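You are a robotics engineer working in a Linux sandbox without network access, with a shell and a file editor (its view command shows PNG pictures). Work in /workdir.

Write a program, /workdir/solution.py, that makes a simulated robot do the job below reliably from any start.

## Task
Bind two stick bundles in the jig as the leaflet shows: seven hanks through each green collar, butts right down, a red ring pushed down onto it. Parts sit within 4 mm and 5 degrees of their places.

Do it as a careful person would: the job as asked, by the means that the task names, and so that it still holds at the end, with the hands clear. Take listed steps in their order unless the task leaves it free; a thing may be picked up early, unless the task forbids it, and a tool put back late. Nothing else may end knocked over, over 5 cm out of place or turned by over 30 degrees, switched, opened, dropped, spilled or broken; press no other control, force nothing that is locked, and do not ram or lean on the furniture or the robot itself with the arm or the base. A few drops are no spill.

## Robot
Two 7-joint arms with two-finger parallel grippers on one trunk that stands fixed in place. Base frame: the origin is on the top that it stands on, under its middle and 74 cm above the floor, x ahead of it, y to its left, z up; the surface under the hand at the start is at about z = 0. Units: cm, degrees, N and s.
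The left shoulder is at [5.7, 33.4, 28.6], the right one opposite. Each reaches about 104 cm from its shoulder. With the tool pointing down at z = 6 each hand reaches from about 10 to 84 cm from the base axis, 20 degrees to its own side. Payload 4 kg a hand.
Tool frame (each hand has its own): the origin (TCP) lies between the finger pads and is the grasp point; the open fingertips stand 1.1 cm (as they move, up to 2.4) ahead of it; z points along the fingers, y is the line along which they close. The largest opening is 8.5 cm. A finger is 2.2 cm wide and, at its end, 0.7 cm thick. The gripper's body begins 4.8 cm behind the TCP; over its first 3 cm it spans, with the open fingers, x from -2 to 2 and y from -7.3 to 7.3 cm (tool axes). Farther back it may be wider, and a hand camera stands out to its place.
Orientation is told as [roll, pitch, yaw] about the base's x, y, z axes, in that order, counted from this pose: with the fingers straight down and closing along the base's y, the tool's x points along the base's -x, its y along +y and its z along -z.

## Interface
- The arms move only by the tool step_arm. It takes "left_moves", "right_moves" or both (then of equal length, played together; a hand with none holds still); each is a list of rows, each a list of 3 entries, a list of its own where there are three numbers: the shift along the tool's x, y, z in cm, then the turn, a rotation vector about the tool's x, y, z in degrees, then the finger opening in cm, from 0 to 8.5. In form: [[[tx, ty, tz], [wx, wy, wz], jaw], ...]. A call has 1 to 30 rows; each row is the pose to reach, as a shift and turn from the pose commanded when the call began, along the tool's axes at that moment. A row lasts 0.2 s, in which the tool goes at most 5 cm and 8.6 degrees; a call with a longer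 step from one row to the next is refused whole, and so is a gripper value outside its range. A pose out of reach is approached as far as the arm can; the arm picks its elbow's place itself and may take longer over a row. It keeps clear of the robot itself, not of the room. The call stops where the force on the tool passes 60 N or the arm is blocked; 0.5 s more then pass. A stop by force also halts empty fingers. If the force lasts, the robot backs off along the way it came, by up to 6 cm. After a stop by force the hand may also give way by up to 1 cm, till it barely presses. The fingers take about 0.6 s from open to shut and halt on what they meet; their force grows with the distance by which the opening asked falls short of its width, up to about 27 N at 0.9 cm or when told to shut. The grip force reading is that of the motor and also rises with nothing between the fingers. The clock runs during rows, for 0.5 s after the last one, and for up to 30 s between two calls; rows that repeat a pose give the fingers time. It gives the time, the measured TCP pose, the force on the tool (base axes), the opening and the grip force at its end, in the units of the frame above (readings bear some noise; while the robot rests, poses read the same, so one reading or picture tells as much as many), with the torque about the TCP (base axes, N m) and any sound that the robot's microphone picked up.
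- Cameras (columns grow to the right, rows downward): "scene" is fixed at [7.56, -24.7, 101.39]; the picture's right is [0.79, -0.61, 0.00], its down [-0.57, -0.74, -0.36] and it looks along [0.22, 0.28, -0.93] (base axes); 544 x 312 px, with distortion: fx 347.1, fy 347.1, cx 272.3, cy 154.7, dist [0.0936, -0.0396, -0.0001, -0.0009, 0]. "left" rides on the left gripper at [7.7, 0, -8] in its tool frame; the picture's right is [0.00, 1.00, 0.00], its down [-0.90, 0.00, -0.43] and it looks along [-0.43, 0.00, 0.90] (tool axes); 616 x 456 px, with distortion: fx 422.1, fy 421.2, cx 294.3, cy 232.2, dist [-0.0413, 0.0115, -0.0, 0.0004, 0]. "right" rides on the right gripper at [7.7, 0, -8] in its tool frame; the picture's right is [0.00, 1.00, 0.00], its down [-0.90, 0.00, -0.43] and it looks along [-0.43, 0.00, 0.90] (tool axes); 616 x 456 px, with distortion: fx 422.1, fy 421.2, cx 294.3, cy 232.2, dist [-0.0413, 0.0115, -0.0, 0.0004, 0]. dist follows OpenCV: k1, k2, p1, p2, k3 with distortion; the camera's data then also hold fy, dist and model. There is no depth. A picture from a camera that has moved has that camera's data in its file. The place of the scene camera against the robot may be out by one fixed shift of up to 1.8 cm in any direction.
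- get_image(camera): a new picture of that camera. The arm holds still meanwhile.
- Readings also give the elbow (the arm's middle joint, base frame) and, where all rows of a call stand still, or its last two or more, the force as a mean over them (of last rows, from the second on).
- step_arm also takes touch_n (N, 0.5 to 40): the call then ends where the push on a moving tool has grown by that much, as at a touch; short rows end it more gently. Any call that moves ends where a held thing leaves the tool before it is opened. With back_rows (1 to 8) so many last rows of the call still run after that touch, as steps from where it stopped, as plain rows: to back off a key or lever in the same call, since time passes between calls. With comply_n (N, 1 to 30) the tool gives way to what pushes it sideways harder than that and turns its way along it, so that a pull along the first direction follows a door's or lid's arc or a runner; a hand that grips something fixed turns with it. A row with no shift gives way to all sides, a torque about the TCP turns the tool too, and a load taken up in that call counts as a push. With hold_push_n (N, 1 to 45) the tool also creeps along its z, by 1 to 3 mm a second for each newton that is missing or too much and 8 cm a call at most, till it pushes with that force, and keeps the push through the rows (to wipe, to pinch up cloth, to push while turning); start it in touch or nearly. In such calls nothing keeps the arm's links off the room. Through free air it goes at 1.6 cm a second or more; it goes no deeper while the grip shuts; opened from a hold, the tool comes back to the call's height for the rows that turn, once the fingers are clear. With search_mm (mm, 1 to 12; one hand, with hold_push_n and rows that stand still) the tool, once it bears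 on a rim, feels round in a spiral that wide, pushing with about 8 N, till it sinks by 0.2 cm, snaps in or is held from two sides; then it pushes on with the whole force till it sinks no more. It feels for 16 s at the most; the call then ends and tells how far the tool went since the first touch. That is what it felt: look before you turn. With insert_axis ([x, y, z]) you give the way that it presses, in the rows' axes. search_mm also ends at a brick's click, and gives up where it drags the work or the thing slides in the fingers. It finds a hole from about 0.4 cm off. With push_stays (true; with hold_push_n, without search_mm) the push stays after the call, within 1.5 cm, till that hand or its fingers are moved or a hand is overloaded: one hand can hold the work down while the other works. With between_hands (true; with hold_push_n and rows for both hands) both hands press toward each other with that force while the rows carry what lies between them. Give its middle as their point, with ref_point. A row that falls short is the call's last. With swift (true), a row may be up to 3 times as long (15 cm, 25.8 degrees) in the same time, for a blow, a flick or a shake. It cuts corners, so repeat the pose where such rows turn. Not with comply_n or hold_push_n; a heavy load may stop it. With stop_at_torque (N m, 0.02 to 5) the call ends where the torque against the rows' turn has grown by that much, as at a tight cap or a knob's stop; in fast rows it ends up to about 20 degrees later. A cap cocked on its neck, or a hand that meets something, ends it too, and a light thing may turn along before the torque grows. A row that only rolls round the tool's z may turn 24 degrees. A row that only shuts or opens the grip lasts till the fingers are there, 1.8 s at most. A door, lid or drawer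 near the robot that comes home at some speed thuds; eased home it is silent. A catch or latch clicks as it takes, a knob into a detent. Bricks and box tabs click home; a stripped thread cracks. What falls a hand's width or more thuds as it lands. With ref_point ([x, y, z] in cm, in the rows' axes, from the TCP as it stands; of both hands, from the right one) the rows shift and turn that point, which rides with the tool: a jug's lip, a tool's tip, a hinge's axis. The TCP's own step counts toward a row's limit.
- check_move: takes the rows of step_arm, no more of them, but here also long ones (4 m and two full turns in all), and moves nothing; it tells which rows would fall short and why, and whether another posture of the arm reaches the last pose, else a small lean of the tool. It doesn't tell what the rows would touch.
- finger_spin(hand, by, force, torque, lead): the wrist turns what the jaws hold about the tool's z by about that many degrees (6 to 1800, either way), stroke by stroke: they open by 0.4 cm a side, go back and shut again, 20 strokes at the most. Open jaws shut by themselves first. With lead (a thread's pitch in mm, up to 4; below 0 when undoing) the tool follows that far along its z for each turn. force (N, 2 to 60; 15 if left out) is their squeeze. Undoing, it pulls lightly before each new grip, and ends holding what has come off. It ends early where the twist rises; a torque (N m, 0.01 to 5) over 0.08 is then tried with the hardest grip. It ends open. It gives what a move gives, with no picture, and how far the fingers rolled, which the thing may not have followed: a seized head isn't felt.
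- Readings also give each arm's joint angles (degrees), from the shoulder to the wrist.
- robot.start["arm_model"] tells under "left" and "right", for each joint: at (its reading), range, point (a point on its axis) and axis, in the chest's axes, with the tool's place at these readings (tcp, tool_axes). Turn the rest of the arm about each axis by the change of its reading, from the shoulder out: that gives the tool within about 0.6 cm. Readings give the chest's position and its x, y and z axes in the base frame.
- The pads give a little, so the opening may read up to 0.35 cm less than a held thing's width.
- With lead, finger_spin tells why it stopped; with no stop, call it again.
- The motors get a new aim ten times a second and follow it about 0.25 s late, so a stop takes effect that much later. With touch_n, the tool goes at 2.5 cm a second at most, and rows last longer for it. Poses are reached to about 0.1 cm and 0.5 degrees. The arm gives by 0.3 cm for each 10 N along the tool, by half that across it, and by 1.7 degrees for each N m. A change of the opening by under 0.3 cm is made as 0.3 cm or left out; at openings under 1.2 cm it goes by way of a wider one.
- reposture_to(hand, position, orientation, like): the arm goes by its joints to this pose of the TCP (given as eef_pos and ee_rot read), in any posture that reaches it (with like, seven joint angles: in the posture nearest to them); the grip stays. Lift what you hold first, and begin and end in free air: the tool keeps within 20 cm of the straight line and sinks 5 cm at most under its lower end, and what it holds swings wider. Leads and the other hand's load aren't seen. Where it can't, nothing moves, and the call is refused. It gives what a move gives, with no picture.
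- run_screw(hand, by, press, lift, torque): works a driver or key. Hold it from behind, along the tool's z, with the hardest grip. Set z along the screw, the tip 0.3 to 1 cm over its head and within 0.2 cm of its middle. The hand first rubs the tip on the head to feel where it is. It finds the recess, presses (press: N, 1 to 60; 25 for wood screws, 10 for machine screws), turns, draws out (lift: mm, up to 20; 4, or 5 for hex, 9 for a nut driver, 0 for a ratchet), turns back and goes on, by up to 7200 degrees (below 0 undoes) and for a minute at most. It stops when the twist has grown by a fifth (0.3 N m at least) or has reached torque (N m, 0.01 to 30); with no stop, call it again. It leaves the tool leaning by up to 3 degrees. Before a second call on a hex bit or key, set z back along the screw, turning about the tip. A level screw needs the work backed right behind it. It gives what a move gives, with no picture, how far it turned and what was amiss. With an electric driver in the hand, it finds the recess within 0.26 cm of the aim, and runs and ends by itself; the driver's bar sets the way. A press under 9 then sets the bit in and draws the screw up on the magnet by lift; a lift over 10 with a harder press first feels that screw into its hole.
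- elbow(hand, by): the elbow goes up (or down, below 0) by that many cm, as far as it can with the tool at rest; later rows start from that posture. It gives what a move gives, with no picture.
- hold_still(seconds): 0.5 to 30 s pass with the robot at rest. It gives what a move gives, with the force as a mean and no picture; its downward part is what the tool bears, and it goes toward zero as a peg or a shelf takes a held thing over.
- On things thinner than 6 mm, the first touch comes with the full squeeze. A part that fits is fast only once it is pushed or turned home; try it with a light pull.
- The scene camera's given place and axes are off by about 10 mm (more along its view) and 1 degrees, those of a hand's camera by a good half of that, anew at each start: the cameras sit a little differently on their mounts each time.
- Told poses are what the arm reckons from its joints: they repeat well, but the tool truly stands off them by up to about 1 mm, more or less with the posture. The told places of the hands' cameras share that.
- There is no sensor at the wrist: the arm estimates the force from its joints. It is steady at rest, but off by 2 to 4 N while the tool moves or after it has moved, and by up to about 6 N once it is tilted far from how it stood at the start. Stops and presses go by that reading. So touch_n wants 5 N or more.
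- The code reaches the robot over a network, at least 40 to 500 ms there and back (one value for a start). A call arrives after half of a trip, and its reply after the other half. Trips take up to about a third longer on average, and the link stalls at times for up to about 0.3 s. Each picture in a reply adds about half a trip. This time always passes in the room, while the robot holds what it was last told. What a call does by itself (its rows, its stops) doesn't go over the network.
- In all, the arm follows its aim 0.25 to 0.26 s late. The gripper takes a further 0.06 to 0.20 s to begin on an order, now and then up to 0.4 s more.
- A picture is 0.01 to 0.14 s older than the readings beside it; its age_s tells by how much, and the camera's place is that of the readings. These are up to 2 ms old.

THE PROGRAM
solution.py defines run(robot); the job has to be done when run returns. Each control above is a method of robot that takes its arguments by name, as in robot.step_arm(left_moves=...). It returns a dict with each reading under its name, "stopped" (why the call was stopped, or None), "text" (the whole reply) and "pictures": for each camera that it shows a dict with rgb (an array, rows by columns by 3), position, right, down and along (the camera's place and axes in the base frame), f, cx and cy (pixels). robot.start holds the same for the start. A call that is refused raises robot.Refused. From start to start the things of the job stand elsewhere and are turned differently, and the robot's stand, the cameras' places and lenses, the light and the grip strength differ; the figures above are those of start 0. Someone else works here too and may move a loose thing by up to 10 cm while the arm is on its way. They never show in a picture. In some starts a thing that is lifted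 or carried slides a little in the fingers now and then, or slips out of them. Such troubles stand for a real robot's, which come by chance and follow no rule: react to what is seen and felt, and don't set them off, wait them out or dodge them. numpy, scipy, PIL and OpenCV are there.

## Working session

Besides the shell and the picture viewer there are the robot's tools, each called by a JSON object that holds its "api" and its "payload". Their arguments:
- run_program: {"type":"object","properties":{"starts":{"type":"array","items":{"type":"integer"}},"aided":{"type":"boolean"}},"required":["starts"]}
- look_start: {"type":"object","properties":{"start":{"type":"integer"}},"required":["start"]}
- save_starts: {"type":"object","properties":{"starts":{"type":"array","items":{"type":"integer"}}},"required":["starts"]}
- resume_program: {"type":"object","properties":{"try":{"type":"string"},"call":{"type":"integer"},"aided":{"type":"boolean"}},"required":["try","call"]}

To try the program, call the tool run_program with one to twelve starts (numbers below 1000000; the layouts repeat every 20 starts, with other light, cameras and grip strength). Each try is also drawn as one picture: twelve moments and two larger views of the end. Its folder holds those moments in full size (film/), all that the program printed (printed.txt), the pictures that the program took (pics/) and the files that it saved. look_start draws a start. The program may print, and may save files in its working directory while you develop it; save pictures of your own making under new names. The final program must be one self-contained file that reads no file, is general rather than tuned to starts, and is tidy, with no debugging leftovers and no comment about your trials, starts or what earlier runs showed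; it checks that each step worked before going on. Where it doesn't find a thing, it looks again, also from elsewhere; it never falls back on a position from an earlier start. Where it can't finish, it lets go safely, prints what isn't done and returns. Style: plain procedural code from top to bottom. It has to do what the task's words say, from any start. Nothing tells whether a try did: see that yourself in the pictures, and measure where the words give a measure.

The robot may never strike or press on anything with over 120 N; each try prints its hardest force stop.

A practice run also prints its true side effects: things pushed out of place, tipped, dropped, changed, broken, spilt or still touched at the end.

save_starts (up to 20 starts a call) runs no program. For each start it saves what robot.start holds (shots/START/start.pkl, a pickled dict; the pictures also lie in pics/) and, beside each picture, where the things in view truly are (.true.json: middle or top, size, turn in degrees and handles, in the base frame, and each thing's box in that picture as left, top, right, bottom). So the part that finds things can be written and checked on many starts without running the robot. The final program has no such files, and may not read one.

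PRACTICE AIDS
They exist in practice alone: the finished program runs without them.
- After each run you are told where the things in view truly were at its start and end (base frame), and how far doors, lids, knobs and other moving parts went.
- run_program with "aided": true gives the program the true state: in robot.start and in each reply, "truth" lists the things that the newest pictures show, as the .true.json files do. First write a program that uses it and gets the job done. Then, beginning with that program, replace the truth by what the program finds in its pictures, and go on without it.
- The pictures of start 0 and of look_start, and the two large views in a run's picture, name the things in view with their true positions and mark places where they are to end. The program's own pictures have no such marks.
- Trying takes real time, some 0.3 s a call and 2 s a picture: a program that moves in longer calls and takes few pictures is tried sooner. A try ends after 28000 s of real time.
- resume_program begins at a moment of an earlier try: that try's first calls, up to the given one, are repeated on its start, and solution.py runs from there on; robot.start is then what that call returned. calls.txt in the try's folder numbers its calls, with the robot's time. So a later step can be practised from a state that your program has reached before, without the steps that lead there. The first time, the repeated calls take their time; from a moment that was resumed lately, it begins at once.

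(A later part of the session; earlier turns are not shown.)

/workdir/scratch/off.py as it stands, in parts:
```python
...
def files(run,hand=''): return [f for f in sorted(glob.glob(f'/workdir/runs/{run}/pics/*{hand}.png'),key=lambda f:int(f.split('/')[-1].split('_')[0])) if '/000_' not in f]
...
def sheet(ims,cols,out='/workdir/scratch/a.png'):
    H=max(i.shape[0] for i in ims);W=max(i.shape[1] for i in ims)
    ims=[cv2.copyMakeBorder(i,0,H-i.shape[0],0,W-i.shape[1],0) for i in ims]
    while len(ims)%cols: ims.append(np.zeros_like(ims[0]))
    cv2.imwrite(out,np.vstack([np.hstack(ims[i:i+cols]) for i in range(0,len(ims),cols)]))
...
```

```bash
cd /workdir; sed -n 1,380p src/d_job.py
```

```text
# ---------------------------------------------------------------- getting to know the bench

def socket(side, z, jig=None):
    return at(bot.jig[side] if jig is None else jig, 0, SIDE[side] * SOCKET_Y, z)


def around(side, jig, bearing, radius):
    """A spot round a socket; bearing 90 is toward the middle of the jig, 180 toward the robot."""
    turn = np.radians(bearing)
    return at(jig, radius * np.cos(turn), SIDE[side] * (SOCKET_Y - radius * np.sin(turn)), 0)


def cell(side, jig, bearing):
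    """The spot of a hank in its bundle; the centre one has no bearing."""
    return socket(side, 0, jig) if bearing is None else around(side, jig, bearing, CELL_PITCH - 0.08)


def hole(side, index):
    x, y = HOLES[index]
    return at(bot.rack[side], x, SIDE[side] * y, HOLE_FLOOR_Z)


def work_yaw(hand):
    """The yaw that turns the hand's camera toward the middle of the jig."""
    return 90 * SIDE[hand] + bot.jig[hand][2]


def views(hand, stations):
    """Pictures from stations (x, y toward the hand's own side, height, yaw to that side, pitch), one by one."""
    take_turn(hand)
    if bot.jaw[hand] < 8.5:
        jaws(hand, 8.5)
    for x, y, height, yaw, pitch in stations:
        goal = view((x, y * SIDE[hand]), height, yaw * SIDE[hand], pitch)
        way = [lifted(bot.aim[hand], TRAVEL_Z), lifted(goal, TRAVEL_Z), goal]
        if reachable(hand, way):
            move(hand, *way)
            yield look(hand)


OVERVIEW = [(27, 2, 55, 90, 25), (27, 30, 55, 90, 25), (16, 14, 52, 120, 15), (14, -8, 55, 90, 25),
            (38, 10, 52, 90, 15)]
OUTSKIRTS = [(45, 24, 52, 90, 15), (40, 44, 52, 90, 10), (24, 48, 55, 90, 10), (18, 30, 52, 150, 10)]


def learn_jig(hand):
    """Finds the jig and calibrates the hand's camera on it."""
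    bot.mount[hand] = np.zeros(6)
    jig = next((place for place in map(find_jig, views(hand, OVERVIEW + OUTSKIRTS)) if place is not None), None)
    if jig is None:
        raise Mishap('the jig was not found')
    x, y = jig[0], jig[1] * SIDE[hand]
    pics = list(views(hand, [(x, y + 2, 42, 20, 20), (x + 10, y + 2, 41, 90, 18), (x - 8, y + 2, 41, 90, 18),
                             (x, y + 5, 41, 170, 5), (x, y + 9, 40, 90, 0), (x, y + 5, 22, 90, 0)]))
    bot.jig[hand] = calibrate(hand, pics, jig)
    if bot.jig[hand] is None:
        raise Mishap('the views of the jig do not agree')


def learn_rack(hand):
    near = at(bot.jig[hand], RACK_OFFSET[0], SIDE[hand] * RACK_OFFSET[1], 0) + [0, 0, bot.jig[hand][2]]
    x, y = near[0], near[1] * SIDE[hand]
    for pic in views(hand, [(x - 2, y - 2, 43, 90, 10), (x - 6, y, 48, 90, 20), (x + 5, y - 4, 48, 90, 15)]):
        bot.rack[hand] = find_rack(pic, near)
        if bot.rack[hand] is not None:
            return
    raise Mishap('the rack was not found')


def jig_in(pic):
    """The jig's place as this very picture has it, so that the errors of the arm's posture drop out."""
    place = refine(pic, JIG, bot.jig[pic.hand])
    return bot.jig[pic.hand] if place is None else place


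def apart(a, b):
    """The level distance of two points."""
    return np.linalg.norm(a[:2] - b[:2])


def loose_bands(pics, kind):
    """The bands of a kind, as (centre, axis), but for those at a socket that has its collar."""
    return [(centre, axis) for centre, axis, quality in find_bands(pics, kind)
            if quality > (0.45 if axis[2] == 1 else 0.75)
            and all(apart(centre, socket(side, 0)) > 3 for side in bot.collars)]


def survey(side, kind):
    """Looks over the bench for the loose bands; returns the one of a kind that is handiest for a side."""
    pics = []
    for hand, stations in product((side, OTHER[side]), (OVERVIEW, OUTSKIRTS)):
        pics += views(hand, stations)
        bot.bands = {name: loose_bands(pics, name) for name in HEIGHT}
        if bot.bands[kind]:
            take_turn(side)
            return max(bot.bands[kind], key=lambda band: band[0][1] * SIDE[side] + 100 * (
                min(apart(band[0], socket(side, 0)), apart(band[0], shelf(side))) < 3.5))
    raise NoWay(f'no loose {kind} was found')


# ---------------------------------------------------------------- handling bands

YAWS = np.arange(-60, 301, 15)
PITCHES = (0, -15, 15, -30, 30, -45, 45)
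BAND_OPENING = 7.0
NUDGES = ((0, 0), (0, 0), (0, 0.15), (0, -0.15), (0.15, 0), (-0.15, 0))


def shelf(side):
    """A spot on the rack's top from which a ring can be taken from the side."""
    return at(bot.rack[side], 0, -6.5 * SIDE[side], RACK_Z)


def band_grip(kind, spot, yaw, pitch):
    """The pose that has a band, resting at the spot, between the ends of the pads."""
    pose = posed(spot, yaw, pitch)
    clear = 1.3 if kind == 'collar' else 0.45
    rise = clear + 0.9 * np.cos(np.radians(pitch)) + 1.1 * abs(np.sin(np.radians(pitch)))
    return shifted(pose, rise * UP - 1.2 * tool_axes(pose)[:, 2])


def way_to_band(hand, kind, spot, angles, height, opening=BAND_OPENING):
    """The best way to a band's spot at one of the (yaw, pitch), with a last stop at a height above it."""
    grips = [band_grip(kind, spot, *pair) for pair in angles]
    ways = [[*way, grip] for grip in grips
            for way in routes(hand, shifted(grip, (height - 5) * UP - 5 * tool_axes(grip)[:, 2]))]
    return best_way(options(hand, ways, spot, 2.2, opening))[1]


def level_pitch(axis):
    """The pitch that levels a band whose axis is given in the tool's axes."""
    return -np.degrees(np.arctan(axis[0] / axis[2]))


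def band_shift(hand, kind, centre, axis):
    """Checks that a band is still in its place, and tells how far it is off."""
    seen, _, quality = fit_band([look(hand)], kind, centre, axis, (1, 1, 0))
    note('pick', kind, centre, axis, seen - centre, quality)
    if quality < 0.3 or apart(seen, centre) > 1.5:
        raise Mishap(f'the {kind} is no longer where it was')
    return seen - centre


def pick_band(hand, kind, band, angles, by_faces=False):
    """Takes a band across, or by the top of its faces. Returns its centre and its axis in the tool's axes."""
    centre, axis = band
    spot, across = foot(kind, centre, axis), HEIGHT[kind] if by_faces else 2 * BAND_R
    for floor in (0, RACK_Z):
        if abs(spot[2] - floor) < 0.8:
            centre, spot = centre + UP * (floor - spot[2]), spot + UP * (floor - spot[2])
    *way, grip = way_to_band(hand, kind, spot + 1.8 * by_faces * UP, angles, 9, across + 2.3)
    jaws(hand, across + 2.3)
    move(hand, *way)
    shift = band_shift(hand, kind, centre, axis)
    grip, centre = shifted(grip, shift), centre + shift
    bot.failed.append(grip)
    move(hand, shifted(grip, 3.5 * UP - 4 * (spot[2] > 5) * tool_axes(grip)[:, 2]))
    band_shift(hand, kind, centre, axis)
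    if not move(hand, grip, step=0.5, touch=8):
        if bot.aim[hand][2] > grip[2] + 0.6:
            raise Mishap(f'the fingers met something beside the {kind}')
        move(hand, shifted(bot.aim[hand], 0.2 * UP))
    grasp(hand, across - 0.4, across + 0.5)
    bot.failed.pop()
    bot.bands[kind] = [other for other in bot.bands[kind] if apart(other[0], centre) > 2]
    return in_tool(hand, centre), axis @ measured(hand)[1]


def held_band(hand, kind, centre):
    """Measures the band in the fingers and levels it. Returns its centre in the tool's axes, and the jig's place."""
    pic = look(hand)
    tilts = Rotation.from_rotvec(np.outer([0, -25, 25], measured(hand)[1][:, 1]), degrees=True).apply(UP)
    fits = [fit_band([pic], kind, in_base(hand, centre), axis, (0.5, 0.5, 0.5), 8) for axis in tilts]
    seen, axis, quality = max(fits, key=lambda fit: fit[2] + 0.5 * fit[1][2])
    centre, jig, pitch = in_tool(hand, seen), jig_in(pic), level_pitch(axis @ measured(hand)[1])
    note('held', kind, centre, pitch - bot.aim[hand][4], quality)
    if quality < 0.4:
        raise Mishap(f'the {kind} could not be made out in the fingers')
    if abs(pitch - bot.aim[hand][4]) > 3:
        move(hand, [*bot.aim[hand][:4], pitch])
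    return centre, jig


def let_go(hand):
    """Opens the fingers and draws them back from a band."""
    jaws(hand, BAND_OPENING)
    move(hand, shifted(bot.aim[hand], 2 * UP - 5 * tool_axes(bot.aim[hand])[:, 2]))


def set_band(hand, kind, centre, spot_on):
    """Sets the held band down on the spot that spot_on gives for the jig's place."""
    angles = product(SIDE[hand] * YAWS, [bot.aim[hand][4]])
    move(hand, *way_to_band(hand, kind, spot_on(bot.jig[hand]), angles, 11)[:-1])
    for nudge in NUDGES:
        hover = bot.aim[hand]
        centre, jig = held_band(hand, kind, centre)
        rest = spot_on(jig) + [*nudge, HEIGHT[kind] / 2]
        move(hand, steered(hand, centre, rest + 3.0 * UP))
        move(hand, steered(hand, centre, rest + 1.4 * UP), step=0.5, touch=6)
        move(hand, steered(hand, centre, rest - 0.6 * UP), step=0.12, touch=6)
        note('set', kind, in_base(hand, centre) - rest, bot.now['stopped'] is not None)
        if in_base(hand, centre)[2] < rest[2] + 0.4:
            let_go(hand)
            return
        move(hand, lifted(bot.aim[hand], hover[2]), hover)
    raise Mishap(f'the {kind} would not go down to its place')


def lay_flat(hand, kind, band):
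    """Takes a band that is tilted or awkward to reach, and lays it on a free spot before the jig.

    One that stands on its side is turned so far that it tips flat as the fingers open. Where it has
    rolled up against something, it is only brought out by its faces at first.
    """
    take_turn(hand)
    axis = band[1]
    heading = np.degrees(np.arctan2(axis[1], axis[0]))
    try:
        yaws = SIDE[hand] * YAWS if axis[2] == 1 else yaws_along(hand, heading)
        centre, axis = pick_band(hand, kind, band, product(yaws, PITCHES))
        pitch = np.clip(level_pitch(axis), -50, 55)
    except NoWay:
        if axis[2] > 0.35:
            raise
        centre, _ = pick_band(hand, kind, band, product(yaws_along(hand, heading + 90), PITCHES), by_faces=True)
        pitch = 0
    move(hand, shifted(bot.aim[hand], 8 * UP))
    for spot in sorted((at(bot.jig[hand], -9.5, y, 0) for y in (0, 4, -4, 8, -8, 12, -12)), key=crowding)[:4]:
        with suppress(NoWay):
            move(hand, *way_to_band(hand, kind, spot, product(SIDE[hand] * YAWS, [pitch]), 9)[:-1])
            move(hand, steered(hand, centre, spot + 4.5 * UP))
            move(hand, steered(hand, centre, spot), step=0.2, touch=6)
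            return let_go(hand)
    raise NoWay('there is no clear way to a free spot')


def crowding(spot):
    """How closely the robot's post and the loose bands hem a spot in."""
    gaps = [apart(spot, other) for bands in bot.bands.values() for other, _ in bands]
    return 10 - min(10, apart(spot, ROBOT[0]) - 6, *gaps)


def yaws_along(hand, heading):
    """The yaws within the hand's range at which its fingers close across a heading."""
    return [yaw for yaw in heading + 180 * np.arange(-3, 4) if YAWS[0] <= yaw * SIDE[hand] <= YAWS[-1]]


def bring_band(side, kind, band, spot_on):
    """Brings a loose band to a spot; one that lies badly is laid flat first, by whichever hand can."""
    if band[1][2] == 1:
        with suppress(NoWay):
            centre, _ = pick_band(side, kind, band, product(SIDE[side] * YAWS, PITCHES))
    if bot.held[side]:
        return set_band(side, kind, centre, spot_on)
    try:
        lay_flat(side, kind, band)
    except NoWay:
        put_back(side)
        lay_flat(OTHER[side], kind, band)
    raise Mishap(f'the {kind} had to be laid flat first')


def put_back(hand):
    """Sets what the hand holds down where it was taken from, and lets go."""
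    if bot.held[hand]:
        origin = bot.origin[hand]
        front = at(bot.jig[hand], -7.5, SIDE[hand] * 12, TRAVEL_Z)
        move(hand, lifted(bot.aim[hand], TRAVEL_Z), front, lifted(origin, TRAVEL_Z), step=3)
        move(hand, lifted(origin, origin[2] + 5))
        move(hand, origin, step=0.3, touch=6)
        jaws(hand, width(hand) + 2)
        move(hand, shifted(bot.aim[hand], 2 * UP - 5 * tool_axes(bot.aim[hand])[:, 2]))


# ---------------------------------------------------------------- step 1: the collars

def collar_error(hand):
    """How far the collar in the hand's socket is off its middle, seen from straight above; None if there is none."""
    pose = posed((0, 0, 0), work_yaw(hand), 12)
    pose = shifted(pose, socket(hand, 33) - tool_axes(pose) @ CAMERA)
    move(hand, lifted(bot.aim[hand], TRAVEL_Z), lifted(pose, TRAVEL_Z), pose)
    pic = look(hand)
    middle = socket(hand, LEDGE_Z + HEIGHT['collar'] / 2, jig_in(pic))
    centre, _, quality = fit_band([pic], 'collar', middle, UP, (0.5, 0.5, 0))
    note('collar', centre - middle, quality)
    return centre - middle if quality > 0.45 else None


def centre_collar(hand, error):
    """Takes hold of the collar in its socket and shifts it by its error."""
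    grip = band_grip('collar', socket(hand, LEDGE_Z), work_yaw(hand), 0)
    along = tool_axes(grip)[:, 0]
    jaws(hand, BAND_OPENING)
    move(hand, shifted(grip, 12 * UP), shifted(grip, 3 * UP))
    move(hand, grip, step=0.5, touch=8)
    grasp(hand, 4.3, 5.2)
    start = measured(hand)[0]
    move(hand, shifted(grip, 0.5 * UP))
    move(hand, steered(hand, np.zeros(3), start - along * (error @ along)), step=0.1, touch=6)
    let_go(hand)


def seat_collar(side):
    band = survey(side, 'collar')
    if apart(band[0], socket(side, 0)) > 0.6 or collar_error(side) is None:
        bring_band(side, 'collar', band, lambda jig: socket(side, LEDGE_Z, jig))
    for allowed in (0.12, 0.15, 0.25):
        error = collar_error(side)
        if error is None:
            break
        if np.linalg.norm(error) < allowed:
            bot.collars.append(side)
            return
        centre_collar(side, error)
    raise Mishap('the collar does not sit in the middle of its socket')


# ---------------------------------------------------------------- steps 2 and 3: the hanks

CELLS = (None, 30, 330, 90, 270, 150, 210)
HANK_GRIP_Z, CARRY_Z, RELEASE_Z = 25.2, 33.0, BUNDLE_TOP_Z + 2.6
HANK_OPENING = 3.0


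def take_hank(hand):
    """Draws the nearest hank from the hand's rack. Once a hank has fallen, it is first set straight in its hole."""
    spot = hole(hand, bot.holes[hand][0]) * [1, 1, 0]
    for turn in (90, 0) if bot.shaken else (0,):
        jaws(hand, 4.2)
        move(hand, lifted(bot.aim[hand], 30), posed(spot + 30 * UP, work_yaw(hand) + turn * SIDE[hand]))
        if not move(hand, spot + HANK_GRIP_Z * UP, step=0.6, touch=7):
            bot.shaken = True
            raise Mishap('the fingers met something beside a hank')
        if turn:
            jaws(hand, 1.4)
    bot.holes[hand].pop(0)
    bot.strays[hand].append(spot)
    grasp(hand, 0.7, 1.5)
    move(hand, spot + CARRY_Z * UP, step=2)


def carry_hank(hand, side):
    """Takes an upright hank out between the standing ones and holds it before a socket."""
    start, goal = bot.aim[hand], stand(hand, side)
    standing = KDTree(np.vstack([standing_hanks(), ROBOT[:1]])[:, :2])

    def cost(way):
        points = between([start, *way], 0.5, 90)[:, :2]
        return len(points) / 20 + (np.maximum(3 - standing.query(points)[0], 0) ** 2).sum()

    steps = [shifted(start, turned(heading)[:, 0] * length) for heading in range(0, 360, 30) for length in (0, 4, 8)]
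    move(hand, *min(([step, np.r_[goal[0], step[1] + aside, goal[2:]], goal] for step in steps for aside in (0, -5, 5)),
                    key=cost), step=3)


def stand(hand, side):
    """The pose in which a hand holds a hank before a socket."""
    return posed(around(side, bot.jig[hand], 180, 7.5) + CARRY_Z * UP, work_yaw(hand))


def held_hank(hand):
    """Measures the held hank and sets it upright. Returns its butt in the tool's axes, and the jig's place."""
    for _ in range(3):
        pic = look(hand)
        butt, down, clarity = fit_hank(pic, *measured(hand), HANK_GRIP_Z - HOLE_FLOOR_Z)
        if clarity > 3:
            butt, pitch = in_tool(hand, butt), level_pitch(down @ measured(hand)[1])
            if abs(pitch - bot.aim[hand][4]) > 1:
                move(hand, [*bot.aim[hand][:4], pitch])
            return butt, jig_in(pic)
        move(hand, shifted(bot.aim[hand], [-1.5, -1.5 * SIDE[hand], 0]))
    raise Mishap('the hank could not be made out in the fingers')


def set_hank(hand, side, bearing):
    """Brings the held hank round the bundle, feeds it into its cell and lets it down."""
    last = 180 if bearing is None else bearing
    for nudge in NUDGES:
```

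```bash
cd /workdir; sed -n 380,720p src/d_job.py
```

```text
    for nudge in NUDGES:
        start = bot.aim[hand]
        butt, jig = held_hank(hand)
        target = cell(side, jig, bearing) + [*nudge, 0]
        spots = [around(side, jig, b, 4.8) for b in np.linspace(180, last, abs(last - 180) // 30 + 1)]
        way = [steered(hand, butt, spot + (COLLAR_TOP_Z + 2.4) * UP) for spot in spots + [target]]
        move(hand, *way, step=1.6)
        low = steered(hand, butt, target)
        low[2] = RELEASE_Z + 1.1 * abs(np.sin(np.radians(low[4])))
        entered = move(hand, low, step=0.16, touch=6)
        note('hank in', hand, bearing, butt, in_base(hand, butt) - target, entered, bot.now[hand + '_force'])
        if entered:
            jaws(hand, 2.2)
            if jaws(hand, 0) < 0.3:
                move(hand, lifted(bot.aim[hand], 31))
                return
            bot.held[hand] = width(hand)
            note('hank stayed up', width(hand))
        move(hand, *way[::-1], start, step=1.6)
    raise Mishap('a hank would not go into its cell')


def search_hank(spot):
    """Looks for a fallen hank round a spot. Returns its top and the direction to its butt, or None."""
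    def look_round(place, offsets):
        hand = 'left' if place[1] > 0 else 'right'
        x, y = np.clip(place[0], 24, 42), abs(place[1])
        for pic in views(hand, [(x + dx, y + dy, 50, 90, 18) for dx, dy in offsets]):
            blank_out(pic, standing_hanks())
            yield pic

    pics = list(look_round(spot, ((0, 0), (10, 8), (-10, 8), (-10, -12), (10, -12))))
    found = find_hank(pics, spot)
    if found is None or found[2] < 0.75:
        middle = spot if found is None else found[0] + found[1] * HANK_LENGTH / 2
        pics += look_round(middle, ((-8, -2), (0, 15), (15, 0), (0, -17)))
        found = find_hank(pics, spot)
    bot.bands = {kind: loose_bands(pics, kind) for kind in HEIGHT}
    park(bot.working)
    return found and found[:2]


def approach(hand, way, opening):
    """Follows a way to a fallen hank, feeling for the last of it, and shuts the fingers on it."""
    take_turn(hand)
    jaws(hand, opening)
    bot.failed.append(way[-1])
    move(hand, *way[:-1])
    if not move(hand, way[-1], step=0.4, touch=7):
        if np.linalg.norm((bot.aim[hand] - way[-1])[:3]) > 0.6:
            raise Mishap('the fingers met something beside a fallen hank')
        move(hand, shifted(bot.aim[hand], -0.15 * tool_axes(way[-1])[:, 2]))
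    grasp(hand, 0.7, 1.5)
    bot.failed.pop()


def take_by_top(side, top, down):
    """Takes a hank that stands or leans by its top end. Returns the hand."""
    choices = []
    for hand in SIDE:
        grips = [pointing(top + 0.5 * down, yaw, down) for yaw in SIDE[hand] * YAWS]
        ways = [[*way, grip] for grip in grips for way in routes(hand, shifted(grip, -5 * down))]
        choices += options(hand, ways, top - 3 * UP, 0, HANK_OPENING, 4 * (hand != side))
    hand, way = best_way(choices)
    approach(hand, way, HANK_OPENING)
    upright = posed((top + HANK_LENGTH * down) * [1, 1, 0] + CARRY_Z * UP, bot.aim[hand][3])
    move(hand, shifted(bot.aim[hand], 3.5 * UP), upright, step=2)
    return hand


def take_by_shaft(side, top, down):
    """Takes a lying hank across its shaft and hands its top end to the other hand. Returns that hand."""
    choices = []
    for hand, length in product(SIDE, (12.5, 10, 15, 17.5, 20, 22)):
        spot, ways = top + length * down, []
        spot[2] = max(spot[2], HANK_R)
        for yaw, lean in product(yaws_along(hand, np.degrees(np.arctan2(down[1], down[0]))), (0, -15, 15)):
            pose = posed(spot, yaw, lean - np.degrees(np.arctan(down[2] / (down @ turned(yaw))[0])))
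            ahead = tool_axes(pose)[:, 2]
            grip = lifted(shifted(pose, -1.5 * ahead), 0.2 - 2.4 * ahead[2] + 1.1 * np.hypot(*ahead[:2]))
            ways += [[*way, grip] for way in routes(hand, shifted(grip, -5 * ahead))]
        choices += options(hand, ways, spot - HANK_R * UP, 0, HANK_OPENING, abs(length - 12) / 8 + 4 * (hand == side))
    hand, way = best_way(choices)
    approach(hand, way, HANK_OPENING)
    top, down = in_tool(hand, top) * [1, 0, 1], down @ measured(hand)[1] * [1, 0, 1]
    move(hand, shifted(bot.aim[hand], 6 * UP), step=1.5)
    return hand_over(hand, top, down)


def hand_over(giver, top, down):
    """Holds a hank (top and direction in the giver's axes) aslant, so that the other hand can take its top end."""
    taker, slant = OTHER[giver], np.degrees(np.arctan2(down[0], down[2]))
    meeting, along = np.array([28, 0, 47.0]), np.array([0, SIDE[giver], -1]) / np.sqrt(2)
    pose = posed(meeting, 90 * SIDE[giver], -45 - slant) if slant < 0 else posed(meeting, 270 * SIDE[giver], 45 - slant)
    pose = shifted(pose, -tool_axes(pose) @ top)
    lowest = min(in_base(giver, end)[2] for end in (top, top + HANK_LENGTH * down)) - bot.aim[giver][2]
    high = lifted(bot.aim[giver], BUNDLE_TOP_Z + 4 - lowest)
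    level = posed([meeting[0], 8 * SIDE[giver], high[2]], high[3], np.copysign(90, slant) - slant)
    move(giver, high, level, [*level[:3], pose[3]], [*level[:2], 40, *pose[3:]], pose, step=3)
    grip = pointing(in_base(giver, top) + 0.3 * along, 180 * SIDE[taker], along)
    jaws(taker, 6.5)
    way = [posed((meeting[0], 18 * SIDE[taker], 42), grip[3]), shifted(grip, -11 * along)]
    move(taker, *way, shifted(grip, -5 * along))
    try:
        if not move(taker, grip, step=0.5, touch=12):
            raise Mishap('the fingers met the hank as it was handed over')
        grasp(taker, 0.7, 1.5)
    except Mishap:
        move(taker, *way[::-1])
        park(taker)
        raise
    jaws(giver, 4)
    move(giver, shifted(pose, -9 * tool_axes(pose)[:, 2]))
    take_turn(taker)
    before = stand(taker, taker)
    move(taker, [*before[:2], grip[2]], lifted(before, grip[2]), before, step=3)
    return taker


def take_fallen(side, top, down):
    """Takes a hank that has fallen and holds it upright. Returns the hand."""
    if down[2] < -0.64:
        with suppress(NoWay):
            hand = take_by_top(side, top, down)
    if not any(bot.held.values()):
        hand = take_by_shaft(side, top, down)
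    empty = min(set(range(len(HOLES))) - set(bot.holes[hand]), default=0)
    bot.origin[hand] = posed(hole(hand, empty) * [1, 1, 0] + HANK_GRIP_Z * UP, work_yaw(hand))
    return hand


def add_hank(side):
    """Adds a hank to a bundle: a fallen one if it can be had, else the next from the rack."""
    hand, strays = side, bot.strays[side]
    free = [bearing for bearing in CELLS if bearing not in bot.cells[side]]
    if strays:
        bot.shaken = True
        found = search_hank(strays[-1])
        if not found and not bot.holes[side] and apart(strays[-1], socket(side, 0)) > BORE_R:
            places = (at(bot.jig[side], x, y, 0) for x, y in ((-8, 15), (-8, -15), (10, 30), (10, -30)))
            found = next(filter(None, map(search_hank, places)), None)
        note('EVENT found', found)
        top, down = found or (strays[-1] * [1, 1, 0] + BUNDLE_TOP_Z * UP, -UP)
        butt = top + HANK_LENGTH * down
        if apart(butt, socket(side, 0)) < BORE_R and down[2] < -0.98 and top[2] < BUNDLE_TOP_Z + 1:
            bot.cells[side].append(min(free, key=lambda bearing: apart(butt, cell(side, bot.jig[side], bearing))))
            strays.pop()
            return
        if found:
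            strays[-1] = (top + butt) / 2
            with suppress(NoWay):
                hand = take_fallen(side, top, down)
    if not bot.held[hand]:
        if not bot.holes[side]:
            raise NoWay('a fallen hank could not be ' + ('reached' if found else 'found'))
        take_turn(side)
        take_hank(side)
    bearing = free[0] if hand == side or free[0] is None else free[-1]
    carry_hank(hand, side)
    set_hank(hand, side, bearing)
    strays.pop()
    bot.cells[side].append(bearing)


# ---------------------------------------------------------------- step 4: the rings

def ring_angles(hand, turn):
    """The yaw and pitch of a hand that comes from its own side, turned by so much to come from the front."""
    return work_yaw(hand) - SIDE[hand] * turn, 62


def ring_pose(hand, centre, lean, target):
    """The present pose, leaned by a rotation vector and shifted to have the held ring's centre at the target."""
    axes = Rotation.from_rotvec(lean, degrees=True).as_matrix() @ tool_axes(bot.aim[hand])
    roll, pitch, yaw = Rotation.from_matrix(axes * [-1, 1, -1]).as_euler('xyz', degrees=True)
    return shifted(posed(target, yaw, pitch, roll), bot.aim[hand][:3] - measured(hand)[0] - axes @ centre)


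def thread_ring(hand, centre):
    """Hooks the tilted ring behind the tips on one side, draws them in and lowers it over the others.

    Where it lands on a tip, it begins from another side. Returns its centre in the tool's axes, and the jig's place.
    """
    for bearing, swing in ((120, 0.4), (195, 0.4), (150, 0.7), (210, 0.7), (90, 0.7), (240, 0.5)):
        centre, jig = held_band(hand, 'ring', centre)
        tips = socket(hand, BUNDLE_TOP_Z + HEIGHT['ring'] / 2, jig)
        low = around(hand, jig, bearing, 1) - socket(hand, 0, jig)
        back, *way = [ring_pose(hand, centre, tilt * np.cross(UP, low), tips + out * low + up * UP)
                      for out, up, tilt in ((0, 2.5, 0), (1.1, 1.2, 15), (1.1, 0, 15), (-swing, -0.1, 15),
                                            (-swing, -0.9, 15), (0, -1.8, 0), (0, -3, 0))]
        move(hand, way[0])
        free = move(hand, *way[1:], step=0.15, touch=7)
        note('thread', swing, bearing, free, in_base(hand, centre) - tips, bot.now[hand + '_force'])
        if free:
            return centre, jig
        move(hand, lifted(bot.aim[hand], way[0][2]), back)
    raise Mishap('the ring would not go over the bundle')


def side_view(hand, z, turn=30):
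    """A picture of the hand's bundle from the side, with the fingers pointing at a height on it."""
    pose = band_grip('ring', socket(hand, z), *ring_angles(hand, turn))
    pose = shifted(pose, -12 * tool_axes(pose)[:, 2])
    if apart(pose, bot.aim[hand]) > 13 or abs(pose[4] - bot.aim[hand][4]) > 20:
        move(hand, lifted(bot.aim[hand], TRAVEL_Z), lifted(pose, TRAVEL_Z))
    with suppress(Mishap):
        move(hand, pose)
    return look(hand)


def ring_on_bundle(hand, z):
    """The height of a ring round the hand's bundle, looked for near a height; None if there is none."""
    pic = side_view(hand, z)
    return ring_height(pic, socket(hand, 0, jig_in(pic)))


def take_ring_again(side, height):
    """Takes a ring that has slipped onto a bundle, clear of any hank that it has shut out.

    One that hangs aslant on the tips is laid on the table instead.
    """
    pics = [side_view(side, height, turn) for turn in (0, 30)]
    centre, axis, _ = band_pose(pics, 'ring', socket(side, height + HEIGHT['ring'] / 2))
    if axis[2] < 0.9 and centre[2] > BUNDLE_TOP_Z - 4:
        lay_flat(side, 'ring', (centre, axis))
        raise Mishap('the ring hung on the tips of the bundle')
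    centre[2] = max(centre[2], COLLAR_TOP_Z + HEIGHT['ring'] / 2 + 0.2)
    angles = [ring_angles(side, turn) for turn in (30, 15, 0, -15, -30)]
    for pair in sorted(angles, key=lambda pair: abs((centre - socket(side, 0)) @ turned(pair[0])[:, 1]) // 0.3):
        with suppress(NoWay):
            return pick_band(side, 'ring', (centre, UP), [pair])[0]
    raise NoWay('the ring on the bundle could not be reached')


def take_ring(side):
    """Takes a loose ring from the side, by way of the rack's top. Returns its centre in the tool's axes."""
    band = survey(side, 'ring')
    if apart(band[0], shelf(side)) > 2 or band[1][2] < 1:
        bring_band(side, 'ring', band, lambda jig: shelf(side))
        park(side)
        band = (shelf(side) + UP * HEIGHT['ring'] / 2, UP)
    return pick_band(side, 'ring', band, [ring_angles(side, turn) for turn in (0, 10, 20)])[0]


def fit_ring(side):
    """Puts a ring over a bundle, unless one is round it already, and pushes it down onto the collar."""
    half, angles, jig = HEIGHT['ring'] / 2, ring_angles(side, 30), bot.jig[side]
    jaws(side, 8.5)
    park(side)
    height = ring_on_bundle(side, 17)
    centre = take_ring(side) if height is None else take_ring_again(side, height)
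    bot.origin[side] = band_grip('ring', shelf(side), *ring_angles(side, 10))
    if height is None or height > COLLAR_TOP_Z + 2:
        above = band_grip('ring', socket(side, BUNDLE_TOP_Z + 1.5), *angles)
        move(side, lifted(bot.aim[side], TRAVEL_Z), lifted(above, TRAVEL_Z), above)
        centre, jig = thread_ring(side, centre)
    seat = socket(side, COLLAR_TOP_Z + half, jig)
    if move(side, steered(side, centre, seat + UP), step=0.7, touch=12):
        move(side, steered(side, centre, seat - 0.8 * UP), step=0.1, touch=10)
    note('ring down', in_base(side, centre) - seat, bot.now['stopped'] is not None)
    jaws(side, 8.5)
    height = ring_on_bundle(side, COLLAR_TOP_Z)
    if height is None or height > COLLAR_TOP_Z + 0.6:
        raise Mishap('the ring does not rest on the collar')
    bot.rings.append(side)


def straighten(side):
    """Gathers a bundle's tips over the middle of its socket from two sides, so that no hank is left leaning."""
    top = socket(side, BUNDLE_TOP_Z + 0.5)
    park(side)
    jaws(side, 7.5)
    for turn, across in ((90, 3.2), (0, 3.0)):
        pose = posed(top, work_yaw(side) + turn * SIDE[side])
        move(side, lifted(bot.aim[side], 32), lifted(pose, 32))
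        if not move(side, pose, step=0.6, touch=10):
            raise Mishap('the fingers met the tips of the bundle')
        jaws(side, across)
        note('straighten', width(side), bot.now[side + '_force'], bot.now[side + '_finger_force'])
        jaws(side, 7.5)


# ---------------------------------------------------------------- the job

def clear_hands():
    """After a mishap: sets down what the hands hold and takes them aside."""
    for hand in sorted(SIDE, key=lambda hand: bot.held[hand]):
        for action in (put_back, park):
            with suppress(Mishap):
                action(hand)


def attempt(step, side, tries=8):
    """Does a step, and begins it again after a mishap or a picture that no fit can be made to."""
    for count in range(tries):
        try:
            take_turn(side)
            return step(side)
        except (Mishap, ValueError) as mishap:
            note('MISHAP', step.__name__, side, mishap)
            if isinstance(mishap, Slip) and step is add_hank:
                bot.strays[side][-1] = bot.aim[bot.working][:3]
            clear_hands()
            if count == tries - 1:
                raise


def run(robot):
    bot.robot, bot.now, bot.working, bot.collars, bot.rings = robot, robot.start, None, [], []
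    bot.aim, bot.sent, bot.origin, bot.mount, bot.jig, bot.rack = {}, {}, {}, {}, {}, {}
    bot.jaw, bot.held, bot.failed, bot.shaken = dict.fromkeys(SIDE, 8.5), dict.fromkeys(SIDE, 0), [], False
    bot.holes = {side: list(range(len(HOLES))) for side in SIDE}
    bot.cells, bot.strays = {side: [] for side in SIDE}, {side: [] for side in SIDE}
    bot.bands = {kind: [] for kind in HEIGHT}
    try:
        for hand in SIDE:
            take_bearings(hand)
            park(hand)
        for hand in SIDE:
            attempt(learn_jig, hand)
            attempt(learn_rack, hand)
        for side in ('right', 'left'):
            attempt(seat_collar, side)
        for side in ('left', 'right'):
            attempt(add_hank, side)
        for side in ('right', 'left'):
            for _ in range(6):
                attempt(add_hank, side)
        for side in ('left', 'right'):
            attempt(fit_ring, side)
            attempt(straighten, side)
        park(bot.working)
        print('Both bundles are bound.')
    except (Mishap, ValueError) as mishap:
        print(f'Stopped: {mishap}.')
        for side in SIDE:
            print(f'Not done on the {side}: {int(side not in bot.collars)} collar, '
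                  f'{len(CELLS) - len(bot.cells[side])} hanks, {int(side not in bot.rings)} ring.')
```

```bash
cd /workdir; tail -60 runs/043_start206/calls.txt | cut -c1-150; ls runs/043_start206/pics | tail -30; cat scratch/off.py
```

```text
477 898.5 s step_arm
478 898.6 s get_image
479 900.2 s step_arm
480 900.2 s get_image
481 901.9 s step_arm
482 902.0 s get_image
483 905.2 s step_arm
484 906.4 s reposture_to
485 907.7 s step_arm
486 910.5 s reposture_to
487 911.3 s step_arm
488 912.1 s step_arm
489 913.2 s reposture_to
490 916.5 s step_arm
491 917.6 s step_arm
492 917.7 s get_image
493 919.1 s step_arm
494 919.2 s get_image
495 920.6 s step_arm
496 920.7 s get_image
497 923.5 s check_move
498 924.6 s step_arm
499 926.0 s step_arm
500 926.1 s get_image
501 927.0 s step_arm
502 928.2 s reposture_to
503 929.5 s step_arm
504 933.0 s reposture_to
505 934.0 s step_arm
506 934.7 s step_arm
507 935.8 s reposture_to
508 939.1 s step_arm
509 940.3 s step_arm
510 940.4 s get_image
511 941.8 s step_arm
512 941.9 s get_image
513 943.3 s step_arm
514 943.3 s get_image
515 946.6 s step_arm
516 947.8 s reposture_to
517 949.1 s step_arm
518 952.0 s reposture_to
519 952.7 s step_arm
520 953.5 s step_arm
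521 954.5 s reposture_to
522 957.7 s step_arm
523 958.9 s step_arm
524 958.9 s get_image
525 960.5 s step_arm
526 960.5 s get_image
527 961.9 s step_arm
528 962.0 s get_image
529 964.6 s check_move
530 965.8 s step_arm
531 967.2 s step_arm
532 967.2 s get_image
533 968.2 s step_arm
534 969.3 s reposture_to
535 970.7 s step_arm
536 974.1 s reposture_to
514_right.json
514_right.png
525_right.json
525_right.png
527_right.json
527_right.png
529_right.json
529_right.png
539_right.json
539_right.png
541_right.json
541_right.png
543_right.json
543_right.png
547_right.json
547_right.png
558_right.json
558_right.png
560_right.json
560_right.png
562_right.json
562_right.png
572_right.json
572_right.png
574_right.json
574_right.png
576_right.json
576_right.png
580_right.json
580_right.png
import glob, json, sys, cv2, numpy as np
np.set_printoptions(precision=2, suppress=True, linewidth=200)
def note(*a): print(*[np.round(x,2) if isinstance(x,(float,np.floating)) else x for x in a])
for f in sorted(glob.glob('/workdir/src/[a-y]*_*.py')): exec(compile(open(f).read(), f, 'exec'))
bot.mount={'left':np.zeros(6),'right':np.zeros(6)}
def load(f):
    d=json.load(open(f[:-4]+'.json')); d['rgb']=cv2.imread(f)[:,:,::-1].copy()
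    p=prepare(d,'left' if 'left' in f.split('/')[-1] else 'right'); p.name=f; return p
def files(run,hand=''): return [f for f in sorted(glob.glob(f'/workdir/runs/{run}/pics/*{hand}.png'),key=lambda f:int(f.split('/')[-1].split('_')[0])) if '/000_' not in f]
def overlay(p,X,sc=2,col=(0,255,0),im=None):
    if im is None: im=cv2.resize(p.shot['rgb'][:,:,::-1],None,fx=sc,fy=sc,interpolation=cv2.INTER_CUBIC)
    U=X if np.iscomplexobj(X) else project(p,np.reshape(X,(-1,3)))
    for u in np.ravel(U):
        if abs(u)<3000: cv2.circle(im,(int(((u.real+.5)*sc-.5)*16),int(((u.imag+.5)*sc-.5)*16)),14,col,-1,cv2.LINE_AA,4)
    return im
def sheet(ims,cols,out='/workdir/scratch/a.png'):
    H=max(i.shape[0] for i in ims);W=max(i.shape[1] for i in ims)
    ims=[cv2.copyMakeBorder(i,0,H-i.shape[0],0,W-i.shape[1],0) for i in ims]
    while len(ims)%cols: ims.append(np.zeros_like(ims[0]))
    cv2.imwrite(out,np.vstack([np.hstack(ims[i:i+cols]) for i in range(0,len(ims),cols)]))
import pickle
def shot_at(run,n):
    """the picture of call n, with bot set to the state at that time"""
    shots=pickle.load(open(f'/workdir/runs/{run}/shots.pkl','rb'))
    i=[s['n'] for s in shots].index(n); s=shots[i]
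    vars(bot).update(pickle.loads(s['state'])); bot.now=s['now']
    fs=[f for f in files(run,s['camera']) if np.allclose(json.load(open(f[:-4]+'.json'))['position'],s['position'],atol=.02)]
    p=load(fs[0] if len(fs)==1 else min(fs,key=lambda f:abs(files(run).index(f)-i))); p.truth=s['truth']; return p
import re
def pic_before(run,t):
    """number of the last picture before the note at time t, and the numbers of that note"""
    n=None
    for l in open(f'/workdir/runs/{run}/log.txt'):
        m=re.match(r' *#(\d+) pic',l)
        if m: n=int(m.group(1))
        if l.strip().startswith(str(t)) and 'refine' not in l: return n,[float(x) for x in re.findall(r'-?\d+\.?\d*(?:e-?\d+)?',l)][1:]
```

```bash
cd /workdir; cat > scratch/v.py <<'E'
import sys; sys.path.insert(0,'/workdir/scratch')
from off import *
run=sys.argv[1]; fs=files(run,sys.argv[2]); a,b=int(sys.argv[3]),int(sys.argv[4])
fs=[f for f in fs if a<=int(f.split('/')[-1].split('_')[0])<=b]
print([f.split('/')[-1][:3] for f in fs])
ims=[]
for f in fs[:int(sys.argv[5]) if len(sys.argv)>5 else 12]:
    im=cv2.resize(cv2.imread(f),None,fx=.7,fy=.7,interpolation=cv2.INTER_AREA); cv2.putText(im,f.split('/')[-1],(5,20),0,.6,(0,255,255),2); ims.append(im)
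sheet(ims,4)
E
python3 scratch/v.py 043_start206 right 400 515 16; sed -n 385,476p runs/043_start206/calls.txt | awk '{printf "%s:%s:%s ", $1,$2,substr($4,1,4)}'
```

```text
['417', '420', '423', '426', '429', '432', '437', '439', '445', '457', '459', '463', '471', '482', '484', '486', '496', '498', '500', '510', '512', '514']
385:724.0:step 386:724.1:get_ 387:724.2:chec 388:726.6:step 389:726.6:get_ 390:756.7:chec 391:757.7:step 392:762.6:step 393:762.7:get_ 394:763.8:step 395:763.9:get_ 396:766.2:step 397:767.9:step 398:768.1:chec 399:776.3:step 400:777.9:step 401:777.9:get_ 402:779.4:step 403:780.7:step 404:784.1:step 405:785.2:step 406:786.2:step 407:788.0:step 408:796.4:repo 409:796.4:chec 410:797.2:step 411:800.2:step 412:800.3:get_ 413:801.4:step 414:801.5:get_ 415:803.6:step 416:805.2:step 417:808.4:step 418:808.4:get_ 419:809.6:step 420:810.6:step 421:817.2:step 422:819.9:step 423:824.3:step 424:826.2:step 425:827.4:step 426:827.5:get_ 427:828.3:step 428:829.4:repo 429:831.2:step 430:834.4:repo 431:835.2:step 432:835.9:step 433:836.7:repo 434:840.0:step 435:841.2:step 436:841.2:get_ 437:843.0:step 438:843.0:get_ 439:844.4:step 440:844.5:get_ 441:848.1:step 442:849.2:repo 443:850.6:step 444:853.4:repo 445:854.1:step 446:854.9:step 447:855.7:repo 448:858.8:step 449:860.0:step 450:860.0:get_ 451:861.9:step 452:862.0:get_ 453:863.6:step 454:863.6:get_ 455:867.5:step 456:868.7:repo 457:870.0:step 458:872.8:repo 459:873.6:step 460:874.3:step 461:875.4:repo 462:878.7:step 463:879.9:step 464:879.9:get_ 465:881.4:step 466:881.5:get_ 467:882.9:step 468:882.9:get_ 469:886.1:step 470:887.3:repo 471:888.6:step 472:891.5:repo 473:892.2:step 474:893.0:step 475:894.1:repo 476:897.4:step 
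```

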